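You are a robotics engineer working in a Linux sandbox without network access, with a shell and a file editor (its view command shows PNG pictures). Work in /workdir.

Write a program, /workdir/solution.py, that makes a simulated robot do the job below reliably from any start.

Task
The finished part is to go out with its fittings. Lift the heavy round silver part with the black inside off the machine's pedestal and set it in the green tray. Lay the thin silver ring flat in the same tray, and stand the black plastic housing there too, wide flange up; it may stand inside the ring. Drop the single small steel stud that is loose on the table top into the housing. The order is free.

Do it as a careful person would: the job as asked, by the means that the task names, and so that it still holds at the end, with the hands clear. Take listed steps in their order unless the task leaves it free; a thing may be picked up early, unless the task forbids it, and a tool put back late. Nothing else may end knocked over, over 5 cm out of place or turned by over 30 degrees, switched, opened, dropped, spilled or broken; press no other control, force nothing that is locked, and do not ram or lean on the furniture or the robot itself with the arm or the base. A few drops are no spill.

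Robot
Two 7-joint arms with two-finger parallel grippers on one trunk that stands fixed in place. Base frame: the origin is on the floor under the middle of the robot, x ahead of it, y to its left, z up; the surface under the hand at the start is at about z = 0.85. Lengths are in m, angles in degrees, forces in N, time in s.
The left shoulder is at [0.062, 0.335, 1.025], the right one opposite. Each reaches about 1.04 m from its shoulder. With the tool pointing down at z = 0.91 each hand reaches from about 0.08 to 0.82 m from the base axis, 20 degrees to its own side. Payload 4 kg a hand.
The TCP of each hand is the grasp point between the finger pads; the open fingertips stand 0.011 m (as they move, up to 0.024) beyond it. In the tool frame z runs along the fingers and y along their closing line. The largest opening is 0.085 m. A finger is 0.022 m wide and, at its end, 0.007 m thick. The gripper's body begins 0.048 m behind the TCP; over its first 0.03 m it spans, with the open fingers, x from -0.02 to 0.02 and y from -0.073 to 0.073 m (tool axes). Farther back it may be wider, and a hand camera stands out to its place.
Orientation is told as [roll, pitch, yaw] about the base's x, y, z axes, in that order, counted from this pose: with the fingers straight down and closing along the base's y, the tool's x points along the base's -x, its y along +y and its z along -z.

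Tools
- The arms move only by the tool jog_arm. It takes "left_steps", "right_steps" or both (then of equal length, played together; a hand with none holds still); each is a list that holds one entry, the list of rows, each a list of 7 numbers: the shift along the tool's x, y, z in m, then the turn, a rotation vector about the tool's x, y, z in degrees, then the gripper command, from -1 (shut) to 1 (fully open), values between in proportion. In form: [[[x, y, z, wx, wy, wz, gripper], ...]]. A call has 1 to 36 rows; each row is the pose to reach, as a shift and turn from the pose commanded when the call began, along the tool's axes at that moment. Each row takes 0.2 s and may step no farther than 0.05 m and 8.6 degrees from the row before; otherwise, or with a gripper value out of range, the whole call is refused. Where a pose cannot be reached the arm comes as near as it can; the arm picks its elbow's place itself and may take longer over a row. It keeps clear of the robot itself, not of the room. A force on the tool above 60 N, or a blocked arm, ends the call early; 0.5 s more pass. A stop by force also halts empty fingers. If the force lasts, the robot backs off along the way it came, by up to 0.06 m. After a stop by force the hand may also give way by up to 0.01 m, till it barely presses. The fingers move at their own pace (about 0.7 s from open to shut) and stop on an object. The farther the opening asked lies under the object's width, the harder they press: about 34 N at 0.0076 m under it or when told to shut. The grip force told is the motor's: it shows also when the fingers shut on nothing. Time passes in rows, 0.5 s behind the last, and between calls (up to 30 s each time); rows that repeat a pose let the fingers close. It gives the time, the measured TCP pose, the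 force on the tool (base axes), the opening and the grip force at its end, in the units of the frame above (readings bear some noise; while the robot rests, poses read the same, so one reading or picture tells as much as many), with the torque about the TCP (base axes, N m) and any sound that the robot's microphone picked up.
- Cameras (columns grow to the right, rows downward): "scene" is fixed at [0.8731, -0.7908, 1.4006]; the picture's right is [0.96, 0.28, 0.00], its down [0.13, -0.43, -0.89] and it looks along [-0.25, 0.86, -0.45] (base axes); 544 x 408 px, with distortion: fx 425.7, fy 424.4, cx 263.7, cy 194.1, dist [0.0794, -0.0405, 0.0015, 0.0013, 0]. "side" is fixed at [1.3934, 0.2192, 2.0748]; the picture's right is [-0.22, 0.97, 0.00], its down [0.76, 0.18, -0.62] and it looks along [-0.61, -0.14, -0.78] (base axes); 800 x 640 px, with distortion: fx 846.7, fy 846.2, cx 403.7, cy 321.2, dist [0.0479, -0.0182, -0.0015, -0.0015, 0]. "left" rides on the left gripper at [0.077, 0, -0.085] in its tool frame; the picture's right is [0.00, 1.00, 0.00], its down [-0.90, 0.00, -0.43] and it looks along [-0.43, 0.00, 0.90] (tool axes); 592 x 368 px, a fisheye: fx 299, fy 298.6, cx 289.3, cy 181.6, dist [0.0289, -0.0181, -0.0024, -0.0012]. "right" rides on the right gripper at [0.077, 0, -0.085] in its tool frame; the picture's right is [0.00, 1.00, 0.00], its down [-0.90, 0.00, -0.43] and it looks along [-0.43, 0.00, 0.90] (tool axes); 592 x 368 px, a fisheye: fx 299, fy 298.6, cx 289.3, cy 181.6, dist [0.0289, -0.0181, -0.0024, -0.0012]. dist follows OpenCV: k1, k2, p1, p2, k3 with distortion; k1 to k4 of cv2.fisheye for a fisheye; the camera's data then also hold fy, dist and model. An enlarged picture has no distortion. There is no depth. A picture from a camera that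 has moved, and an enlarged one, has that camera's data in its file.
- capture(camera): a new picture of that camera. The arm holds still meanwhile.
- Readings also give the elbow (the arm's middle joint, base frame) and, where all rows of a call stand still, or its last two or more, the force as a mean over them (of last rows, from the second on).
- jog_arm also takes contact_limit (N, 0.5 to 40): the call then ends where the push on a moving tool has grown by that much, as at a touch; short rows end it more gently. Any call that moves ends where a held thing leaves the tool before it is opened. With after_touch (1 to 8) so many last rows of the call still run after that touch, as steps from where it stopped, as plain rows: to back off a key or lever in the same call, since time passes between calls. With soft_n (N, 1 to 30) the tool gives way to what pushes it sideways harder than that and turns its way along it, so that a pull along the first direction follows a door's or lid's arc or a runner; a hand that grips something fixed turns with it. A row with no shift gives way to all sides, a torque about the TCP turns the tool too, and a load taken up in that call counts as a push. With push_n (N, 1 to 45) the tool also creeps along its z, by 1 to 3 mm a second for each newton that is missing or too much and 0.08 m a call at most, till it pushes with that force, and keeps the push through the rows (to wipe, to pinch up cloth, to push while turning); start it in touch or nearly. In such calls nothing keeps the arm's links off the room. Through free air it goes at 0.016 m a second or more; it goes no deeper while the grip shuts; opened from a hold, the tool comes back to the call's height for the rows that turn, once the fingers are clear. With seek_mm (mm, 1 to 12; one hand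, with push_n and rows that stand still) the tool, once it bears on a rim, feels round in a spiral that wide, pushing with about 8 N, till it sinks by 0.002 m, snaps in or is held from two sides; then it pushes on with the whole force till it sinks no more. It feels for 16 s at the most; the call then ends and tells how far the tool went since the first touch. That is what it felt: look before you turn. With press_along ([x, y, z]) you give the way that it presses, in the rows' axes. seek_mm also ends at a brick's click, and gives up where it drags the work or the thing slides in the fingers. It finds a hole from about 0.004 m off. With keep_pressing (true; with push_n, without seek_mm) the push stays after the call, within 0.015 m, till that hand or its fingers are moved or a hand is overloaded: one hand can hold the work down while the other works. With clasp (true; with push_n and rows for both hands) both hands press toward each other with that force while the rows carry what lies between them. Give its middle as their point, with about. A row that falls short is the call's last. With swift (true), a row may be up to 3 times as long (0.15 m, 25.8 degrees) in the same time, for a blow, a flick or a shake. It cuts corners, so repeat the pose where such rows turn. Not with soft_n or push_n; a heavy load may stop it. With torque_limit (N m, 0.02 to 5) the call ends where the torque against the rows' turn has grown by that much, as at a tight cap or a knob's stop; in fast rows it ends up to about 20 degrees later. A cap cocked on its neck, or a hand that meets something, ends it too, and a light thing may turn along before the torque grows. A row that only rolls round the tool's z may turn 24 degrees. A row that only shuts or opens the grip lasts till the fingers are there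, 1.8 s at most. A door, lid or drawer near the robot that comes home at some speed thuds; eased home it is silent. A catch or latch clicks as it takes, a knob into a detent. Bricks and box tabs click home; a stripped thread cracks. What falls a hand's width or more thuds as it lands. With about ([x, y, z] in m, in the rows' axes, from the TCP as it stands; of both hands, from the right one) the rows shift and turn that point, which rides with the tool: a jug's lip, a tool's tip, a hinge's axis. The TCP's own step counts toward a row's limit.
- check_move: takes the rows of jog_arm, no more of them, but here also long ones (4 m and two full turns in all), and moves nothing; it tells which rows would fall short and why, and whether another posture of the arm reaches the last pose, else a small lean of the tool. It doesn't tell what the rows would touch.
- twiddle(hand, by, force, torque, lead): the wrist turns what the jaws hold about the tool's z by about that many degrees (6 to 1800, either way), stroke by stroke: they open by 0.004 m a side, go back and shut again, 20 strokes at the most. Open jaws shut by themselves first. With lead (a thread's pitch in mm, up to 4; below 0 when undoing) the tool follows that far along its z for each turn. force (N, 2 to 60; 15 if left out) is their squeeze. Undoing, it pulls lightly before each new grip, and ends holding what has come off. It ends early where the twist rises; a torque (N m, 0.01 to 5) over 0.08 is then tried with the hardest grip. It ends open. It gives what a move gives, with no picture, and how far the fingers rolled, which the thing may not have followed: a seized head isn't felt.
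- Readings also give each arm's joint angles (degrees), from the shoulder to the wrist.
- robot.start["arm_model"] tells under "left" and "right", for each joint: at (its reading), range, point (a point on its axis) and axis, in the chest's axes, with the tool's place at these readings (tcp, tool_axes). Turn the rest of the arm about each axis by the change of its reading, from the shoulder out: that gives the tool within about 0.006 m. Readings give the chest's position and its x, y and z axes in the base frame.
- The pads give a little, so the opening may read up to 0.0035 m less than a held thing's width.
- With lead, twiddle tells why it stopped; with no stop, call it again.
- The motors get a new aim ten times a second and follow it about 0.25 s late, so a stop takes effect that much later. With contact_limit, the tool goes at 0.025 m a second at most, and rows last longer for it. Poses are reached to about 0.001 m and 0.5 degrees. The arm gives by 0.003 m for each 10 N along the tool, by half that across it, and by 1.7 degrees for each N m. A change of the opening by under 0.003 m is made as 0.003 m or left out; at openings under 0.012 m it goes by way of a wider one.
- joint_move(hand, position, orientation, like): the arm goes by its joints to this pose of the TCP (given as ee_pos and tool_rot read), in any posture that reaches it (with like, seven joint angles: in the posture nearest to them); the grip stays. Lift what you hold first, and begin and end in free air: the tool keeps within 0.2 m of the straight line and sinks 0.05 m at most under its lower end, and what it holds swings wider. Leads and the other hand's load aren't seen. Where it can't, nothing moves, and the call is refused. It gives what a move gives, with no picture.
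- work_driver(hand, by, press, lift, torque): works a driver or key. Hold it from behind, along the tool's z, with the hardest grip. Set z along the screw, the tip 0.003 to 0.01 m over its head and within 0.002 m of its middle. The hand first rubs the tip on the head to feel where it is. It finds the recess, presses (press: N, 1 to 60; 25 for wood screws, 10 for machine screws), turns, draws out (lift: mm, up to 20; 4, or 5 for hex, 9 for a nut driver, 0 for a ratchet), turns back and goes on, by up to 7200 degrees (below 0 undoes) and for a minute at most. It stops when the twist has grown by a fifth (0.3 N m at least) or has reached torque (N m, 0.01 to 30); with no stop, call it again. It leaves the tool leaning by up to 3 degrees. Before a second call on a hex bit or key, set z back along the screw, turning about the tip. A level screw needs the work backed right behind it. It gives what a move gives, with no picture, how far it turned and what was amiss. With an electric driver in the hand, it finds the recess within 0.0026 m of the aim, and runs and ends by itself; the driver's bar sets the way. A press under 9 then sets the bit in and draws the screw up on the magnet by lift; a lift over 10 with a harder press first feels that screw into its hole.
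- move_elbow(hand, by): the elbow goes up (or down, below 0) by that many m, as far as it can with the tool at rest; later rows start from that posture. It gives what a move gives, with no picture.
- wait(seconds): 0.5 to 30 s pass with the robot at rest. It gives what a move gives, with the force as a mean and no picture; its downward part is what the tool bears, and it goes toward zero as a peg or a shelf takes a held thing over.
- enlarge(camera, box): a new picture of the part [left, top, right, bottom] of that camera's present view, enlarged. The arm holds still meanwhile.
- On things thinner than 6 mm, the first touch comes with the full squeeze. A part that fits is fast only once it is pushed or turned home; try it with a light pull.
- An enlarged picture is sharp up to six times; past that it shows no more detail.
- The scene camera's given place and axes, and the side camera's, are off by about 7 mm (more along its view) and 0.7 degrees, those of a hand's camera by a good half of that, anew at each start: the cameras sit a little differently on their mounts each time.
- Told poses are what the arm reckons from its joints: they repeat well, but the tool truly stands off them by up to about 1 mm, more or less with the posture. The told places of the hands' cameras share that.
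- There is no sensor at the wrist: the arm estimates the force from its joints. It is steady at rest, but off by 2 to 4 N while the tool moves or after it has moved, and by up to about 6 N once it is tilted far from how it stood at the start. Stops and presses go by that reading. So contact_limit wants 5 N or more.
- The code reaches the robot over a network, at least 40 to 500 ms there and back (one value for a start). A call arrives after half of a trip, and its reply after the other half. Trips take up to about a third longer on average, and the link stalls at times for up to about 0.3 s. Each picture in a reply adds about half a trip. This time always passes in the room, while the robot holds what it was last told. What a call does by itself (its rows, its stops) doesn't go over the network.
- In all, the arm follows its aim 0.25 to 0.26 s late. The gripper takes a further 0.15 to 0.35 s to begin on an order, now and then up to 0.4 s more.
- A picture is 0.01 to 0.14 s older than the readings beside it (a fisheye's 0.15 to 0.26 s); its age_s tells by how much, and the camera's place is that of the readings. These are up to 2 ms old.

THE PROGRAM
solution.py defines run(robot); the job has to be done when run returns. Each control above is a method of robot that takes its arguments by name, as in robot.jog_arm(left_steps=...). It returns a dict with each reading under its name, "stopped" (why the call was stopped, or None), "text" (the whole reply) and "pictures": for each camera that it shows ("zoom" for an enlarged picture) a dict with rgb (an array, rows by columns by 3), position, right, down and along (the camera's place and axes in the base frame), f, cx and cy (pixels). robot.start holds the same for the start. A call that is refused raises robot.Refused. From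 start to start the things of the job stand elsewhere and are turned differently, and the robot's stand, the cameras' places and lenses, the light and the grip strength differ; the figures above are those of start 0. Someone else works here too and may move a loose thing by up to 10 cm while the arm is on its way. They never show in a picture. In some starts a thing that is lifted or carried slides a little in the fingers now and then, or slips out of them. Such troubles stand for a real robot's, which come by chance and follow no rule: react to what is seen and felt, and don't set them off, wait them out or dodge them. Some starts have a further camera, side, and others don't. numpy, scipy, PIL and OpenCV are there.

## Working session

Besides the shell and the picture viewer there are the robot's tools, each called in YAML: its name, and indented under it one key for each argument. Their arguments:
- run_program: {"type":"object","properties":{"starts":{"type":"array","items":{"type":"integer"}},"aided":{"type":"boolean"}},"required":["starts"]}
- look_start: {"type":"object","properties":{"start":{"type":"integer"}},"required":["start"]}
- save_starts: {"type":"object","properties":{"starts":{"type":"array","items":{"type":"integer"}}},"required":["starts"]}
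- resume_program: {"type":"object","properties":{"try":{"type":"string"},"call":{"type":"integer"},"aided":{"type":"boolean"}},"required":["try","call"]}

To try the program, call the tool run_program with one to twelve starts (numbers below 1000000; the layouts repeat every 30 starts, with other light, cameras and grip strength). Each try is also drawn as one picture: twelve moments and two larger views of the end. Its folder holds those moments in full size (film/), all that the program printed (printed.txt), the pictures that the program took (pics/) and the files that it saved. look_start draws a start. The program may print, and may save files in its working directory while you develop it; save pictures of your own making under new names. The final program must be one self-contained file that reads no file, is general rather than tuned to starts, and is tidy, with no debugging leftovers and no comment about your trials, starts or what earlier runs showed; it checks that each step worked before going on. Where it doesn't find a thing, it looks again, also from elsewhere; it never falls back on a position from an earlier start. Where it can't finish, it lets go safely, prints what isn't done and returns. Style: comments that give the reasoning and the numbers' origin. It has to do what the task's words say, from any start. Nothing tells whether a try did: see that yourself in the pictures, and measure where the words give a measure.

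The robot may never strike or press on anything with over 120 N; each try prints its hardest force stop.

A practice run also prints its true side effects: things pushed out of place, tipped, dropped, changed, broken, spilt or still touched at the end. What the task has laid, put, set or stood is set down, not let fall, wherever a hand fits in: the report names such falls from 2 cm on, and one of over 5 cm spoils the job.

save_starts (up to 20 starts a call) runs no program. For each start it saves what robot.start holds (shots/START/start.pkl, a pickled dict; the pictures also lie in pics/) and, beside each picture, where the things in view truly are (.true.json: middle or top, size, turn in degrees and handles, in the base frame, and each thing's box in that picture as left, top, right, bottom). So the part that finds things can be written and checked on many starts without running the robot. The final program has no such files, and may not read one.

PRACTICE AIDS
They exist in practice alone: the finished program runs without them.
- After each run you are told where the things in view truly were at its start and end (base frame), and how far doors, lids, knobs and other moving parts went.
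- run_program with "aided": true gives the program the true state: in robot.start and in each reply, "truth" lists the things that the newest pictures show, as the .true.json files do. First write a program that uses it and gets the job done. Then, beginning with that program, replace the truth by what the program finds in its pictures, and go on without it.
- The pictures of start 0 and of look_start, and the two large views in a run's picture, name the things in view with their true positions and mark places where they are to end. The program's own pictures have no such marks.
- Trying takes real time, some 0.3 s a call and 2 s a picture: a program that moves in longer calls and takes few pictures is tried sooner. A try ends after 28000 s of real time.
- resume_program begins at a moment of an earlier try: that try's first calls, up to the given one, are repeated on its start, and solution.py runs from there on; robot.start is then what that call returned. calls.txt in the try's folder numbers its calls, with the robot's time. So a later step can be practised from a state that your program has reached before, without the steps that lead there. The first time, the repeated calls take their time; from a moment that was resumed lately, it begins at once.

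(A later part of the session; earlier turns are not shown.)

```bash
cd /workdir && cat src/job.py
```

```text
# ---------------------------------------------------------------------------------------------------- the job

ATTEMPTS = 10
FAR, NEAR = 0.27, 0.16  # from the TCP to what is looked at
# The tray is 0.344 long inside. The ring (0.168 across) with the housing in it takes one half, the part (0.15) the other.
RING_RADIUS, PART_RADIUS = 0.084, 0.075
RING_PLACE, HOUSING_PLACE, PART_PLACE = (np.array([along, 0, TRAY_FLOOR]) for along in (0.082, 0.087, -0.089))
BESIDE = np.array([0.29, 0, 0])  # room on the table beyond each end of the tray
CARRY = 0.046            # a thing's foot is carried this far over the table: 22 mm over the tray's rim, and no long fall
ASKEW = 15               # the tilt up to which the housing falls back on its foot with room to spare
MACHINE = 0.73           # the x at which the machine begins, with its cable chain
CHAIN_TOP, PEDESTAL = 0.944, 0.962
HUB, HUB_WIDTH = 0.04 * UP, 0.062
HUB_WIDTHS = 0.059, 0.066         # less, and the fingers have only the hub's rounded edge
HOMEWARD = 203           # the azimuth from the pedestal along which the load on the right shoulder falls fastest


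def on_machine(point):
    return point[0] > MACHINE and point[2] > CHAIN_TOP - 0.02


def best_sighting(view, shape, foot, radius):
    """The thing's pose in one picture, standing or else fallen over, or None."""
    pose, share = best_fit([view], shape, search(view, shape, shape.standing(foot), radius, 3), TILTED)
    if share < 0.7:
        tipped = [guess for tip in shape.tips for guess in search(view, shape, shape.tipped(foot, *tip), radius, 2)]
        pose, share = best_fit([view], shape, [pose, *tipped], TILTED)
    return pose if share > 0.5 else None


def tray_in(view, middle):
    """The tray's pose in one picture, with its x toward the robot's left, or None."""
    tray = fit([view], TRAY, TRAY.whole, *search(view, TRAY, TRAY.standing(at(middle, TABLE)), 0.22), TURNED, (0.012, 0.006, 0.003))
    return upright(tray.origin, tray.yaw % 180) if support([view], TRAY, tray) > 0.3 else None


def unmoved(view, shape, pose):
    seen = fit([view], shape, shape.whole, pose, SHIFTED)
    return apart(seen.origin, pose.origin) < 0.007 and support([view], shape, seen) > 0.4


def hoses_inside(views, ring):
    """Whether both views show yellow hose within the ring."""
    inside = plan_grid(ring(RING.middle), 0.068, 0.001)
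    yellow = np.min([view.sample("yellow", inside) for view in views], 0) > 0.25
    return np.any(yellow & (np.linalg.norm(inside - ring(RING.middle), axis=-1) < 0.068))


def lifted(pose):
    return upright(at(pose.origin, TABLE + CARRY), pose.yaw)


class Job:
    def __init__(self, robot):
        self.right, self.left = Arm(robot, "right"), Arm(robot, "left")
        self.tray = None
        self.poses = {}       # where each thing was last
        self.pedestal = None

    def other(self, arm):
        return self.left if arm is self.right else self.right

    # ------------------------------------------------------------------------------------------------ the tray

    def calibrate(self, arm):
        """Find the tray and how the hand's camera sits, from four views at different turns and heights."""
        self.other(arm).stand_by()
        for spot in ([0.36, 0], [0.36, 0.12 * arm.outward], [0.44, -0.08 * arm.outward]):
            views = [arm.look_at(at(spot, TABLE + TRAY_RIM), 180, FAR)]
            tray = tray_in(views[0], spot)
            if tray is None:
                continue
            views.append(arm.look_at(tray([-0.11 * arm.outward, -0.04, TRAY_RIM]), 180, 0.13))
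            views.append(arm.look_at(tray([0.13 * arm.outward, 0, TRAY_RIM]), arm.rolls[0], 0.09))
            views.append(arm.look_at(tray([0, 0.03, TRAY_RIM]), arm.rolls[1], FAR))
            tray = fit(views, TRAY, TRAY.whole, tray, TURNED, (0.016, 0.008, 0.004, 0.002, 0.002), calibrate=True)
            if support(views, TRAY, tray) > 0.75:
                arm.mount, self.tray = views[0].mount, tray
                return
        raise Trouble("the green tray was not found")

    def watch_tray(self, arm):
        """Follow the tray if green shows well outside it. The view is from afar, so small differences are left alone."""
        view = arm.look()
        grid = plan_grid(self.tray(TRAY.middle), 0.3, 0.002)
        stray = np.sum((view.sample("green", grid) > 0.25) & (self.wall_distance(grid) > 0.03))
        if stray > 100:
            self.tray = tray_in(view, self.tray.origin) or self.tray

    def wall_distance(self, points):
        """Level distance from the middle of the tray's 8 mm wall; below zero inside."""
        beyond = np.abs(self.tray.local(points)[..., :2]) - (TRAY_ROOM + 0.004)
        return np.linalg.norm(np.maximum(beyond, 0), axis=-1) + np.minimum(beyond.max(-1), 0)

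    def floor_under(self, point):
        return PEDESTAL if on_machine(point) else TABLE + TRAY_FLOOR * (self.wall_distance(point) < 0)

    def squeeze(self, hand, opening):
        """By how much the fingertips come nearer than 4 mm to the tray's wall."""
        corners = [[x, side * (opening / 2 + y), fingertip(opening)] for x in (-0.011, 0.011) for y in (0, 0.008) for side in (-1, 1)]
        return max(0.008 - np.abs(self.wall_distance(hand(corners))).min(), 0)

    def in_tray(self, pose, radius):
        """Whether a round thing rests level on the tray's floor."""
        return pose.tilt < 0.1 and self.wall_distance(pose.origin) < -radius

    def in_own_half(self, pose, radius):
        """The same for the ring or the housing, which also have to leave the part 3 mm of room."""
        return self.in_tray(pose, radius - 0.002) and self.tray.local(pose.origin)[0] > 0.0725

    # ------------------------------------------------------------------------------------------------ finding

    def measure(self, views, shape, guess):
        """A thing's pose from enlarged views, or None. It may lie on something, as on the tray's rim. What is level
        within the fit's scatter counts as level."""
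        middle = guess(shape.middle)
        foot = at(middle, self.floor_under(guess.origin))
        near = [shape.standing(foot + height * UP) for height in (0, TRAY_RIM / 2, TRAY_RIM)]
        near += [swung(guess.raised(height), middle, (-8, -4, 0, 4, 8)) for height in (-0.008, 0, 0.008)]
        starts = [guess] + [search(views[0], shape, guesses, 0.03)[0] for guesses in near]
        pose, share = best_fit(views, shape, [best_fit(views, shape, starts, TILTED)[0]], TILTED)
        if share < 0.62:
            return None
        floor = self.floor_under(pose.origin)
        if pose.tilt < 4.5 and abs(pose.origin[2] - floor) < 0.007:
            pose = fit(views, shape, shape.whole, upright(at(pose(shape.middle), floor), pose.yaw), SHIFTED)
        self.poses[shape] = pose
        if shape is RING and hoses_inside(views, pose):
            raise Trouble("the ring lies round hoses that go into the table, and cannot be taken without undoing them")
        return pose

    def find(self, arm, shape, spots):
        """Look where the thing was last, then at the other spots, each from two sides; measure it from close by."""
        last = [np.minimum(self.poses[shape].origin, [0.66, 1, 1])] if shape in self.poses else []
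        for spot in last + spots:
            for roll in arm.rolls[::-1]:
                guess = best_sighting(arm.look_at(at(spot, TABLE + shape.middle[2]), roll, FAR), shape, at(spot, TABLE), 0.22)
                if guess:
                    middle = guess(shape.middle)
                    front = middle + 0.07 * at((guess @ shape.face).axes[:, 2], 0)  # a slanting face is seen from its side
                    pose = self.measure([arm.zoom(arm.look_at(front, r, NEAR), middle, 0.11) for r in arm.rolls], shape, guess)
                    if pose:
                        return pose
        raise Trouble(f"the {shape.name} was not found")

    # ------------------------------------------------------------------------------------------------ handling

    def grasp(self, arm, hand, widths, short=0.005):
        """Feel the way to the pose `hand`, or to a touch at most `short` before it, and shut. False, with the fingers
        open and back where they were, if they do not stop at a width within `widths`."""
        start, opening = arm.aim, arm.opening
        if arm.feel(hand, touch=7) < short:
            arm.jaws(0)
            if widths[0] < arm.width < widths[1]:
                return True
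            arm.jaws(opening)
        arm.move(start, step=0.01)
        return False

    def pick(self, arm, hand, away, opening, widths, still_there, short=0.005):
        """Go to `away` from the pose `hand`, see that nobody has moved the thing meanwhile, and grasp it."""
        arm.opening = opening
        return arm.travel(hand.moved_to(hand.origin + away)) and still_there(arm.look()) and self.grasp(arm, hand, widths, short)

    def in_hand(self, arm, shape, grip):
        """The grip as it is now. Things slide in the fingers, mostly by swinging down about them."""
        expected = arm.hand @ grip.inverse()
        views = [arm.zoom(arm.look(), expected(shape.middle), 0.1)]
        near = [swung(expected.raised(-slid), arm.hand.origin, angles)
                for slid in (0, 0.007, 0.014) for angles in (range(-12, 13, 4), range(-48, 49, 6))]
        starts = [expected] + [search(views[0], shape, guesses, 0.015)[0] for guesses in near]
        pose = max((fit(views, shape, shape.whole, start, FREE) for start in starts), key=lambda p: support(views, shape, p))
        return pose.inverse() @ arm.hand if support(views, shape, pose) > 0.62 else grip

    def bring(self, arm, shape, grip, path, place, yaw, steady=None):
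        """Carry a thing through the poses `path` to over `place` (tray axes), and there aim it anew; where the way
        ends early, just level it. Gives the grip. The ring's bead shines too unevenly for an exact fit from so near."""

        def over_place():
            return upright(at(self.tray(place), TABLE + CARRY), yaw)

        arrived = all(arm.carry(pose @ grip, steady=steady) for pose in [*path, over_place()])
        if arm.holds():
            self.watch_tray(self.other(arm))
            grip = grip if shape is RING else self.in_hand(arm, shape, grip)
            if shape is not HOUSING or arm.held(grip).tilt < ASKEW:
                arm.carry((over_place() if arrived else lifted(arm.held(grip))) @ grip, steady=steady if arrived else None)
        return grip

    def set_down(self, arm, shape, grip, opening, away, touch=8):
        """Set down what is still held, straight below the hand, and draw the fingers off by `away`."""
        if arm.holds():
            foot = arm.held(grip).origin
            arm.feel(arm.aim.raised(self.floor_under(foot) - foot[2]), touch)
            arm.jaws(opening)
        self.poses[shape] = arm.hand @ grip.inverse()
        arm.move(arm.aim.moved_to(arm.aim.origin + away), step=0.01)

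    # ------------------------------------------------------------------------------------------------ ring

    def ring_grip(self, ring, side):
        """Across the wall. The ring hangs level only where the pads bear on the wall's top and foot alike: so they
        stand upright at a tab and elsewhere lean out like the domed wall, and they go 5 mm past its foot if they can."""
        foot, axes = 0.0785 * unit(side), tool(side - 90, 0 if side in RING_TABS else 7, toward=side)
        past = np.clip(ring(foot)[2] - self.floor_under(ring(foot)), 0, 0.005)
        return Pose(foot - (fingertip(0.025) - past) * axes[:, 2], axes)

    def ring_clears_tray(self, arm, grip):
        """A ring that has swung down in the fingers would push the light tray along. 8 degrees lower its middle by
        11 mm and its far side by 22 mm, to the height of the tray's rim."""
        ring = arm.held(grip)
        if self.wall_distance(ring.origin) > RING_RADIUS + 0.035:
            return True
        seen = search(arm.look(), RING, swung(ring, arm.aim([0, 0, fingertip(0)]), range(-21, 22, 3)), 0.004)[0]
        return ring.origin[2] - seen.origin[2] < 0.0115

    def ring_side(self, ring, missed):
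        """Where to take the ring. A tab gives the firmest hold, and the side toward the robot keeps the hand off the
        machine. The tray's wall may be in the way, and so may something else at the places where grips have `missed`."""

        def cost(side):
            way, hand = (ring.yaw + side) % 360, ring @ self.ring_grip(ring, side)
            unfit = not 100 < way < 275 or any(apart(hand.origin, place) < 0.02 for place in missed)
            return abs(way - 195) + 80 * (side not in RING_TABS) + 1000 * unfit + 2e4 * self.squeeze(hand, 0.025)

        return min([*RING_TABS, *(side for side in range(0, 360, 3) if np.abs(wrap(side - RING_TABS)).min() > 20)], key=cost)

    def lay_ring(self):
        arm, missed = self.right, []
        self.left.stand_by()
        for _ in range(ATTEMPTS):
            ring = self.find(arm, RING, [[0.58, -0.18], [0.42, -0.33], self.tray.origin])
            self.watch_tray(self.left)
            if self.in_own_half(ring, RING_RADIUS):
                return
            side = self.ring_side(ring, missed)
            grip = self.ring_grip(ring, side)
            if not self.pick(arm, ring @ grip, 0.036 * UP, 0.025, (0.004, 0.013), lambda view: unmoved(view, RING, ring)):
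                missed.append(ring(grip.origin))
                continue
            # It comes in along the tray, clear of the hoses. There the outer finger has room only toward the middle.
            place, first, last = self.tray(RING_PLACE), (ring.yaw + side) % 360, min(self.tray.yaw + 160, 270)
            corner = upright([place[0], min(ring.origin[1], place[1]), TABLE + CARRY], (first + last) / 2 - side)
            self.bring(arm, RING, grip, [lifted(ring), corner], RING_PLACE, last - side, lambda: self.ring_clears_tray(arm, grip))
            self.set_down(arm, RING, grip, 0.025, 0.036 * UP)
        raise Trouble("the ring does not lie in the tray")

    def ring_in_place(self):
        """Check the ring by the arc that shows beside the housing, seen from the part's half of the tray."""
        arm, laid = self.right, upright(self.poses[RING].origin, self.tray.yaw)
        views = [arm.zoom(arm.look_at(self.tray(PART_PLACE), 0, NEAR), laid([-0.05, 0, 0.016]), 0.09)]
        ring = fit(views, RING_ARC, RING_ARC.whole, *search(views[0], RING_ARC, [laid], 0.012), SHIFTED)
        return support(views, RING_ARC, ring) > 0.5 and self.in_own_half(ring, RING_RADIUS - 0.003)

    # ------------------------------------------------------------------------------------------------ housing

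    def find_housing(self):
        self.right.stand_by()
        housing = self.find(self.left, HOUSING, [[0.40, 0.32], self.tray.origin, [0.35, 0.48]])
        self.watch_tray(self.right)
        return housing

    def housing_grip(self, housing):
        """One finger goes in the bore and one outside the rim, where the flange runs level across them and the tube
< truncated lines 265-283 >
...lose in on it; hanging lower, it would drag the tray along."""
            width = arm.width
            return self.bring(arm, HOUSING, grip, path, place, yaw, lambda: arm.width > 0.85 * width)

        if housing.tilt < 25:
            turns = np.arange(180, 360, 5) - arm.lean_and_roll(hand.axes)[1]
            grip = bring([lifted(housing)], housing.yaw + min(turns[self.lug_offset(housing.yaw + turns) < 115], key=abs))
        # If it hangs askew, only a leaning hand can stand it up. That is done high enough for it to swing clear, and
        # with the camera on the far side, where the wrist's joints have the most room.
        for _ in range(3):
            if arm.held(grip).tilt > ASKEW and arm.holds():
                high, yaw = at(arm.aim.origin, 1.02), -arm.lean_and_roll(grip.axes)[1]
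                path = [hand @ grip.inverse() for hand in (arm.aim.moved_to(high), Pose(high, tool(arm.rolls[1])))]
                grip = bring(path + [lifted(upright(self.tray(place), yaw)).raised(0.035)], yaw)
        self.set_down(arm, HOUSING, grip, 0.054, -0.058 * arm.aim.axes[:, 2])

    def lug_offset(self, yaw):
        """How far the housing's lug is turned from the tray's left end. Toward the middle it is in the part's way."""
        return np.abs(wrap(yaw + LUG_SIDE - self.tray.yaw))

    def stand_housing(self):
        for _ in range(ATTEMPTS):
            housing = self.find_housing()
            if self.in_own_half(housing, 0.05) and self.lug_offset(housing.yaw) < 140:
                return
            self.move_housing(housing, HOUSING_PLACE)
        raise Trouble("the housing does not stand in the tray")

    # ------------------------------------------------------------------------------------------------ stud

    def open_table(self, points):
        """Where a loose stud can be: not on the machine, its hoses and sensors, the tray's rim, or the other things."""
        x, y = points[..., 0], points[..., 1]
        free = (x < MACHINE) & ((x < 0.56) | (y < -0.09)) & (np.abs(self.wall_distance(points)) > 0.008)
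        for shape, pose in self.poses.items():
            free &= np.linalg.norm((points - pose.origin)[..., :2], axis=-1) > shape.radius + 0.02
        return free

    def find_stud(self, places):
        """The stud's head: a light spot that two close views agree on, and that stands off the surface."""
        arm = self.right
        for spot in places:
            for roll in arm.rolls:
                grid = plan_grid(at(spot, TABLE + 0.012), 0.25, 0.001)
                score = stud_spots(arm.look_at(at(spot, TABLE), roll, FAR), grid) * self.open_table(grid)
                for peak in peaks(score, 2):
                    head = self.measure_stud(grid[peak]) if score[peak] > 0.15 else None
                    if head is not None:
                        return head
        raise Trouble("the stud was not found")

    def measure_stud(self, guess):
        arm, floor = self.right, self.floor_under(guess)
        views = [arm.zoom(arm.look_at(guess, roll, 0.13), guess, 0.05) for roll in arm.rolls]
        found = []
        for height in np.arange(-0.004, 0.03, 0.002):
            grid = plan_grid(at(guess, floor + height), 0.04, 0.001)
            score = np.sqrt(np.prod([np.maximum(stud_spots(view, grid), 0) for view in views], 0))
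            found += [(score[peak], grid[peak]) for peak in peaks(score, 1)]
        score, head = max(found, key=lambda f: f[0])
        return head if score > 0.15 and 0.003 < head[2] - floor < 0.025 else None

    def stud_inside(self):
        """Look straight down the housing's tube for something small and light on its floor."""
        arm, floor = self.right, self.poses[HOUSING](TUBE + 0.012 * UP)
        grid = plan_grid(floor, 0.05, 0.001)
        score = spots(arm.zoom(arm.look_down(floor, 0.25), floor, 0.06), grid, 5)
        score = np.sort(score[np.linalg.norm(grid - floor, axis=-1) < 0.036])[-10]
        return score > 0.4

    def drop_stud(self):
        arm = self.right
        if HOUSING not in self.poses or self.poses[HOUSING].tilt > 20:
            raise Trouble("the stud has no standing housing to go into")
        self.left.stand_by()
        places = [[0.42, -0.28], [0.42, -0.48], [0.52, -0.12], self.tray(PART_PLACE)]
        for _ in range(ATTEMPTS):
            head = self.find_stud(places)
            hands = [Pose(at(head, self.floor_under(head) + 0.0265), tool(roll)) for roll in (90, 0, 45, 135)]
            hand = min(hands, key=lambda hand: self.squeeze(hand, 0.05))

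            def still_there(view):
                return stud_spots(view, plan_grid(head, 0.025, 0.001))[21:30, 21:30].max() > 0.1

            if not self.pick(arm, hand, 0.036 * UP, 0.05, (0.004, 0.024), still_there):
                continue
            # It is carried low as far as it can be, so that it would not bounce away if it slipped.
            housing = self.poses[HOUSING]
            beside, bore = housing.origin - 0.15 * self.tray.axes[:, 0], housing([0, 0, 0.06] + TUBE / 2)
            low = CLEAR_HEIGHT if PART in self.poses else TABLE + 0.06
            way = [hand.moved_to(at(point, height)) for point, height in
                   ((head, low), (beside, low), (beside, CLEAR_HEIGHT), (bore, CLEAR_HEIGHT))]
            if arm.carry(*way) and unmoved(arm.look(), HOUSING, housing):
                if arm.feel(hand.moved_to(at(bore, housing.origin[2] + 0.067)), touch=7) < 0.015:
                    arm.jaws(0.028)
                arm.move(way[-1], step=0.01)
            if arm.holds():  # the housing is not where it was: put the stud back and see to the housing first
                arm.carry(arm.aim.moved_to(way[2].origin), way[1], way[0])
                self.stand_housing()
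                self.left.stand_by()
                continue
            places = [arm.hand.origin] + places
            if self.stud_inside():
                return
        raise Trouble("the stud is not in the housing")

    # ------------------------------------------------------------------------------------------------ part
    # The pedestal stands so far out that only leaning fingers reach it, and the shoulder cannot quite lift the part there.
    # The shoulder is loaded least with the elbow swung inward, down to 1.18 m.

    def find_on_machine(self):
        """The part's pose on the machine, or None."""
        arm = self.right

        def look(point, back):
            arm.move(Pose(at(point - np.array([back, 0, 0]), 1.09), tool(0, 47)))
            return arm.look()

        arm.opening = FULL_OPENING
        if arm.aim.origin[0] < MACHINE:
            arm.travel(Pose([0.66, -0.11, 1.10], tool(0, 40)))
            arm.straighten(swing=45)
        for spot in np.array([[0.94, -0.11, PEDESTAL], [0.86, -0.12, PEDESTAL], [0.98, -0.15, PEDESTAL]]):
            view = look(spot, 0.14)
            guess = best_sighting(view, PART, spot, 0.14)
            if guess and on_machine(guess.origin):
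                middle = guess(PART.middle)
                views = [arm.zoom(view, middle, 0.1)]
                views.append(arm.zoom(look(middle, 0.07), middle, 0.1))
                part = self.measure(views, PART, guess)
                if part and on_machine(part.origin):
                    arm.swing_elbow(1.18)
                    self.pedestal = part.origin if self.pedestal is None else self.pedestal
                    return part
        self.leave_machine(arm.aim.axes)
        return None

    def leave_machine(self, axes):
        """Straight back over the cable chain, till the hand has the orientation `axes`; then the fingers turn left, so
        that the wrist stays bent as the elbow comes up. False if the part is lost on the way."""
        arm = self.right
        _, y, z = arm.aim.origin
        left = spin((35 - azimuth_of(axes[:, 2])) * UP) @ axes
        held = arm.carry(Pose([0.75, y, z], axes), Pose([0.62, y, z], left))
        if held and arm.elbow[2] < 1.35:
            arm.swing_elbow(1.38)
        return held

    def unseat_part(self, part):
        """The part's rim reaches 6 mm down round the pedestal. Its wall gives hold enough to ease it over that edge
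        and to the pedestal's front, turned so that the gaps between the spokes suit the fingers."""
        arm = self.right
        hand = part @ turned(-part.yaw) @ Pose(0.0645 * unit(-102) - 0.004 * unit(-12) + 0.038 * UP, tool(-12, 52))
        arm.jaws(0.03)
        arm.move(hand.raised(0.049), step=0.02)
        if self.grasp(arm, hand, (0.012, 0.028), short=0.025):
            goal = Pose(self.pedestal + 0.056 * unit(HOMEWARD) + 0.005 * UP, spin(-wrap(part.yaw + 28, 60) * UP) @ part.axes)
            arm.move(goal @ part.inverse() @ arm.aim, step=0.003, turn=2)
            arm.jaws(0.03)
            arm.move(arm.aim.raised(0.038), step=0.01)

    def hub_grip(self, part):
        """The steepest grip on the hub that the arm can reach, or None. The fingers go between the spokes till their
        knuckles, 29 mm behind the TCP and 12 mm under it, lie on the rim: each 7 degrees of lean cost 4 mm of hold.
        The pads' lowest corner is set where the hub is widest."""
        for lean in range(32, 47, 2):
            cos, sin, _ = unit(lean)
            tcp = [0.011 * cos - fingertip(HUB_WIDTH) * sin - 0.002, 0, 0.0585 - 0.029 * cos + 0.012 * sin]
            grip = turned(wrap(part.yaw + 30, 60) - part.yaw) @ Pose(tcp, tool(0, lean))
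            if self.right.reaches(part @ grip):
                return grip
        return None

    def leaning_yaw(self, grip, place):
        """The part's turn at `place` by which the wrist, 0.2 m behind leaning fingers, is 0.42 m ahead, with room to bend."""
        return np.degrees(np.arccos(np.clip((self.tray(place)[0] - 0.42) / 0.2, -0.6, 0.6))) - azimuth_of(grip.axes[:, 2])

    def lift_off_machine(self):
        """Keep pulling upward. While the hand does not follow, draw it in and lean it further, which brings the wrist
        nearer to the shoulder."""
        arm = self.right
        top, stuck = arm.hand.origin[2] + 0.048, False
        for _ in range(20):
            shifted = at(arm.aim.origin + stuck * 0.005 * unit(HOMEWARD), arm.hand.origin[2] + 0.012)
            arm.move(Pose(shifted, spin([0, -2.6 * (stuck and arm.aim.tilt > 112), 0]) @ arm.aim.axes), step=0.006)
            stuck = arm.hand.origin[2] < arm.aim.origin[2] - 0.005
            if arm.width < 0.05 or arm.hand.origin[2] > top:
                break
        return arm.width > 0.05 and not stuck

    def take_from_machine(self, part, grip):
        """Take the part by its hub with leaning fingers, and bring it."""
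        arm, hand = self.right, part @ grip
        arm.jaws(0.072)
        if arm.move(hand.moved_to(hand([0, 0, -0.06])), step=0.02) and self.grasp(arm, hand, HUB_WIDTHS, short=0.008):
            grip = part.inverse() @ arm.hand
            if self.lift_off_machine() and self.leave_machine((turned(part.yaw) @ grip).axes):
                grip = self.bring(arm, PART, grip, [lifted(arm.held(grip))], PART_PLACE, self.leaning_yaw(grip, PART_PLACE))
            self.set_down(arm, PART, grip, 0.072, 0.06 * UP, touch=22)

    def take_from_table(self, part, place):
        """Take the part by its hub, each finger in a gap between two spokes, and bring it. The fingers go along its
        axis unless it lies too far out for that."""
        arm = self.right
        roll = min(part.yaw + 90 + np.arange(-300, 300, 60), key=lambda roll: abs(roll - 20))
        grip, yaw = Pose(0.033 * UP, tool(roll - part.yaw)), part.yaw
        if not arm.reaches(part @ grip.raised(0.07)) and self.hub_grip(part):
            grip = self.hub_grip(part)
            yaw = self.leaning_yaw(grip, place)
        hand = part @ grip
        if self.pick(arm, hand, -0.055 * hand.axes[:, 2], 0.074, HUB_WIDTHS, lambda view: unmoved(view, PART, part), short=0.008):
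            grip = part.inverse() @ arm.hand
            clear = part @ upright(0.025 * UP)  # if it leans on the chain, it comes away from it before it is levelled
            level = upright(at(clear(HUB) - [0.04 * (part.tilt > 20), 0, 0], max(clear.origin[2], TABLE + CARRY)), part.yaw)
            grip = self.bring(arm, PART, grip, [clear, level, lifted(level)], place, yaw)
            self.set_down(arm, PART, grip, 0.074, 0.06 * UP, touch=22)

    def make_room(self):
        """If the ring has been pushed into the part's half, lift the housing out and lay both anew."""
        self.left.stand_by()
        if RING in self.poses and self.in_tray(self.poses[RING], 0.05) and not self.ring_in_place():
            self.move_housing(self.find_housing(), BESIDE)
            self.lay_ring()
            self.stand_housing()
            self.left.stand_by()

    def set_part(self):
        arm = self.right
        self.left.stand_by()
        for _ in range(ATTEMPTS + 2):
            part = None
            if PART not in self.poses or self.poses[PART].origin[0] > MACHINE - 0.02:
                part = self.find_on_machine()
            if part is None:
                part = self.find(arm, PART, [[0.64, -0.17], self.tray.origin])
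            self.watch_tray(self.left)
            if self.in_tray(part, PART_RADIUS - 0.002):
                return
            if apart(part.origin, self.tray(PART_PLACE)) < 0.02:  # it rests on something in its place
                self.take_from_table(part, -BESIDE)
                self.make_room()
            elif not on_machine(part.origin):
                self.take_from_table(part, PART_PLACE)
            elif apart(part.origin, self.pedestal) < 0.03 or self.hub_grip(part) is None:
                self.unseat_part(part)
            else:
                self.take_from_machine(part, self.hub_grip(part))
        raise Trouble("the round part is not in the tray")

    def look_over(self):
        """Setting the part down may have upset the housing, and with it the stud."""
        if not self.in_tray(self.find_housing(), 0.04):
            self.stand_housing()
        self.left.stand_by()
        if not self.stud_inside():
            self.drop_stud()


def run(robot):
    job = Job(robot)

    def attempt(what, step, *arguments):
        try:
            step(*arguments)
            return True
        except (Trouble, robot.Refused) as trouble:
            print(f"Not done, {what}: {trouble}.")
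            return False

    if all(attempt("the whole job", job.calibrate, arm) for arm in (job.left, job.right)):
        attempt("laying the ring", job.lay_ring)
        attempt("standing the housing", job.stand_housing)
        attempt("dropping the stud", job.drop_stud)
        attempt("making room for the part", job.make_room)
        attempt("setting the part", job.set_part)
        attempt("the last check", job.look_over)
    for arm in (job.right, job.left):
        attempt(f"clearing the {arm.side} hand", arm.stand_by)
```

```bash
cd /workdir && sed -n 260,288p src/job.py; cat src/arm.py
```

```text
        self.watch_tray(self.right)
        return housing

    def housing_grip(self, housing):
        """One finger goes in the bore and one outside the rim, where the flange runs level across them and the tube
        is hidden under it: so the bore's edge is pressed midway against the rim's wall, and the housing hangs level.
        Fallen over, it is taken at the top of its flange, beside the lug, by a hand that leans 22 degrees."""
        if housing.tilt < 25:
            return Pose([0, 0.056, 0.081], tool(180 + housing.yaw % 180 - housing.yaw))
        face = housing @ HOUSING.face
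        off_lug = wrap(azimuth_of(face.axes[2]) - LUG_SIDE)
        side = LUG_SIDE + np.copysign(max(abs(off_lug), 24), off_lug)
        axes = min((tool(side + turn, max(face.tilt - 22, 10), toward=side + 180) for turn in (-90, 90)),
                   key=lambda axes: abs(self.left.lean_and_roll(face.axes @ axes)[1] - 310))
        return HOUSING.face @ Pose(0.056 * unit(side) - 0.015 * UP - 0.008 * axes[:, 2], axes)

    def move_housing(self, housing, place):
        arm, grip = self.left, self.housing_grip(housing)
        hand = housing @ grip
        if not self.pick(arm, hand, -0.058 * hand.axes[:, 2], 0.06, (0.02, 0.036), lambda view: unmoved(view, HOUSING, housing)):
            return

        def bring(path, yaw):
            """When the housing swings down, the fingers close in on it; hanging lower, it would drag the tray along."""
            width = arm.width
            return self.bring(arm, HOUSING, grip, path, place, yaw, lambda: arm.width > 0.85 * width)

        if housing.tilt < 25:
            turns = np.arange(180, 360, 5) - arm.lean_and_roll(hand.axes)[1]
# ---------------------------------------------------------------------------------------------------- arms

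TOOL_DOWN = np.diag([-1.0, 1.0, -1.0])  # tool axes at the orientation [0, 0, 0]
WRIST_BACK = 0.3095                     # from the TCP to the wrist's middle
REACH = 0.726                           # from the shoulder to the wrist, with the elbow still bent by 18 degrees
# The machine's nozzle hangs down to z = 1.295 from x = 0.61 on, so a wrist that is high stays nearer than this.
WRIST_AHEAD = 0.47
CLEAR_HEIGHT = 1.0                      # TCP height at which the fingers clear the housing, the tallest loose thing


def tool(roll, lean=0.0, toward=None):
    """Tool axes with the camera on the side `roll` and the fingers leaned from straight down toward `toward`."""
    toward = roll if toward is None else toward
    return spin(lean * unit(toward - 90)) @ spin((roll - 180) * UP) @ TOOL_DOWN


def wrist_of(hand):
    return hand([0, 0, -WRIST_BACK])


class Arm:
    """One arm, moved by poses in the base frame, with its hand camera."""

    def __init__(self, robot, side):
        self.robot, self.side = robot, side
        self.outward = 1 if side == "left" else -1
        # The last joint turns the camera from the robot's side (180) by way of the inner side to the far one.
        self.rolls = 180 + 90 * self.outward, 180 + 180 * self.outward
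        self.mid_roll = 180 + 140 * self.outward
        self.shoulder = np.array([0.062, 0.335 * self.outward, 1.025])
        self.mount = np.zeros(6)
        self.opening = FULL_OPENING
        self.read(robot.start)
        self.aim = self.hand

    def read(self, reply):
        turn = Rotation.from_euler("xyz", reply[self.side + "_tool_rot"], degrees=True)
        self.hand = Pose(reply[self.side + "_ee_pos"], turn.as_matrix() @ TOOL_DOWN)
        self.width = float(reply[self.side + "_grip_width"])
        self.joints, self.elbow = reply[self.side + "_joint angles"], reply[self.side + "_elbow"]

    def reaches(self, hand):
        return np.linalg.norm(wrist_of(hand) - self.shoulder) < REACH

    def lean_and_roll(self, axes):
        """Split an orientation into the fingers' lean (a rotation vector) and the camera's side (an azimuth)."""
        pivot = np.cross(-UP, axes[:, 2])
        lean = pivot / max(np.linalg.norm(pivot), 1e-9) * np.degrees(np.arccos(np.clip(-axes[2, 2], -1, 1)))
        return lean, self.mid_roll + wrap(azimuth_of(spin(-lean) @ axes[:, 0]) - self.mid_roll)

    def move(self, *waypoints, step=0.04, turn=7.5, touch=None, rows=22, check=lambda: True):
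        """Go straight from pose to pose, by `step` and `turn` a row. False if stopped or out of reach, or if `check`
        fails after a call. With 22 `rows` a call stays under half a turn, where a rotation vector flips."""
        poses = []
        for a, b in zip((self.aim, *waypoints), waypoints):
            (lean_a, roll_a), (lean_b, roll_b) = self.lean_and_roll(a.axes), self.lean_and_roll(b.axes)
            angle = np.linalg.norm(lean_b - lean_a) + abs(roll_b - roll_a)
            count = int(np.ceil(max(np.linalg.norm(b.origin - a.origin) / step, angle / turn) - 1e-3))
            poses += [Pose(a.origin + s * (b.origin - a.origin),
                           spin(lean_a + s * (lean_b - lean_a)) @ tool(roll_a + s * (roll_b - roll_a)))
                      for s in np.linspace(0, 1, count + 1)[1:]]
        return all(self.play(poses[i:i + rows], touch) and check() for i in range(0, len(poses), rows))

    def carry(self, *waypoints, steady=None):
        """Move gently with a thing in the fingers. False if it is gone or the hand was stopped, or if `steady`,
        which is asked every 30 mm, says that it no longer hangs as it did."""
        width = self.width
        return self.move(*waypoints, step=0.015, turn=4, rows=2 if steady else 22,
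                         check=lambda: self.width > width / 2 and (steady is None or steady()))

    def play(self, poses, touch=None):
        grip = float(np.clip(2 * self.opening / FULL_OPENING - 1, -1, 1))
        rows = [[*self.aim.local(pose.origin).tolist(),
                 *Rotation.from_matrix(self.aim.axes.T @ pose.axes).as_rotvec(degrees=True).tolist(), grip] for pose in poses]
        limit = {} if touch is None else {"contact_limit": touch}
        reply = self.robot.jog_arm(**{self.side + "_steps": [rows]}, **limit)
        self.read(reply)
        # After a stop or a row out of reach the robot counts on from where the tool is, not from the row.
        if reply["stopped"] or "out of reach" in reply["text"]:
            self.aim = self.hand
            return not reply["stopped"] and np.linalg.norm(self.hand.origin - poses[-1].origin) < 0.003
        self.aim = poses[-1]
        return True

    def travel(self, goal):
        """Take an empty hand to a pose: out from under the nozzle, up, across, down, and in again."""
        start, end = (hand.nudged([-max(wrist_of(hand)[0] - WRIST_AHEAD, 0), 0, 0, 0, 0, 0]) for hand in (self.aim, goal))
        up, over = (hand.moved_to(at(hand.origin, max(hand.origin[2], CLEAR_HEIGHT))) for hand in (start, end))
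        if not self.move(start, up, over):
            self.move(self.aim.raised(0.03))
            self.straighten()
            self.move(over)
        self.straighten()
        return self.move(end, goal)

    def straighten(self, swing=0):
        """With the elbow above the shoulder, joints 1 and 3 trade turns till one of them is at its end. So the arm is
        put back in its plain posture, where joint 1 points to the wrist and joints 3 and 5 are straight, or in one
        with the elbow `swing` degrees inward of that."""
        if abs(self.joints[2] - swing) < 30 and abs(self.joints[4]) < 90:
            return
        self.move(self.aim.raised(max(CLEAR_HEIGHT + 0.07 - self.aim.origin[2], 0)))  # a joint move may dip by 0.05 m
        reach = wrist_of(self.aim) - self.shoulder
        heading, bend = azimuth_of(reach), self.joints[3]
        upper = np.degrees(np.arctan2(np.hypot(*reach[:2]), reach[2])) - bend / 2
        roll = self.lean_and_roll(self.aim.axes)[1]
        like = [0.7 * swing - self.outward * heading, upper, swing, bend, 0, 70, 180 - self.outward * (roll - 180 - heading)]
        turn = Rotation.from_matrix(self.aim.axes @ TOOL_DOWN).as_euler("xyz", degrees=True)
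        try:
            reply = self.robot.joint_move(hand=self.side, position=self.aim.origin.tolist(), orientation=turn.tolist(), like=like)
        except self.robot.Refused:
            return
        self.read(reply)
        if reply["stopped"]:
            self.aim = self.hand

    def feel(self, goal, touch):
        """Go slowly to a pose, up to a push of `touch` newtons; gives how far before it the hand was stopped."""
        self.move(goal, step=0.004, touch=touch)
        return np.linalg.norm(self.hand.origin - goal.origin)

    def jaws(self, opening):
        self.opening = opening
        self.play([self.aim] * 3)

    def holds(self):
        """Whether there is something between the fingers, once they have had time to shut."""
        if self.opening > 0:
            return False
        self.jaws(0)
        return self.width > 0.003

    def held(self, grip):
        """The pose of a thing in the fingers; `grip` is the hand's pose in the thing's frame."""
        return self.aim @ grip.inverse()

    def swing_elbow(self, height):
        self.read(self.robot.move_elbow(hand=self.side, by=float(height - self.elbow[2])))

    def stand_by(self):
        """Wait high up on the arm's own side, with the tray in view. What is still held is first put down."""
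        if self.holds():
            self.feel(self.aim.moved_to(at(self.aim.origin, TABLE + 0.027)), touch=7)
            self.jaws(self.width + 0.008)
            self.move(self.aim.raised(0.06), step=0.01)
        self.opening = FULL_OPENING
        self.travel(Pose([0.33, 0.36 * self.outward, 1.17], tool(180, 20, toward=-90 * self.outward)))

    def look(self):
        """A picture once the arm is still: it is 0.2 s older than the pose that it is labelled with."""
        self.read(self.robot.wait(seconds=0.5))
        return View(self.robot.capture(camera=self.side)["pictures"][self.side], self.mount, self.width)

    def look_at(self, point, roll, distance):
        """A picture with the fingers aimed at `point`; they lean as needed to keep the wrist in free room."""
        out = np.clip(point[1] * self.outward, -0.08, 0.42)
        way = at(point, 0) - [np.clip(point[0], 0.25, WRIST_AHEAD), out * self.outward, 0]
        lean = np.degrees(np.arcsin(min(np.linalg.norm(way) / (distance + WRIST_BACK), 0.5)))
        axes = tool(roll, lean, toward=azimuth_of(way))
        self.opening = FULL_OPENING
        self.travel(Pose(point - distance * axes[:, 2], axes))
        return self.look()

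    def look_down(self, point, height):
        """A picture with the camera straight above `point`."""
        axes = tool(self.rolls[0], CAMERA_SLANT)
        self.opening = FULL_OPENING
        self.travel(Pose(point + height * UP - axes @ CAMERA_AT, axes))
        return self.look()

    def zoom(self, view, point, radius):
        """The ball about `point`, enlarged from the present view."""
        reach = view.focal[0] * radius / np.linalg.norm(point - view.position)
        size = np.array(view.rgb.shape[1::-1]) - 1
        middle = np.clip(view.project(point), 20, size - 20)
        box = np.r_[np.maximum(middle - reach, 0), np.minimum(middle + reach, size)]
        reply = self.robot.enlarge(camera=self.side, box=[int(b) for b in box])
        return View(reply["pictures"]["zoom"], self.mount, self.width)
```

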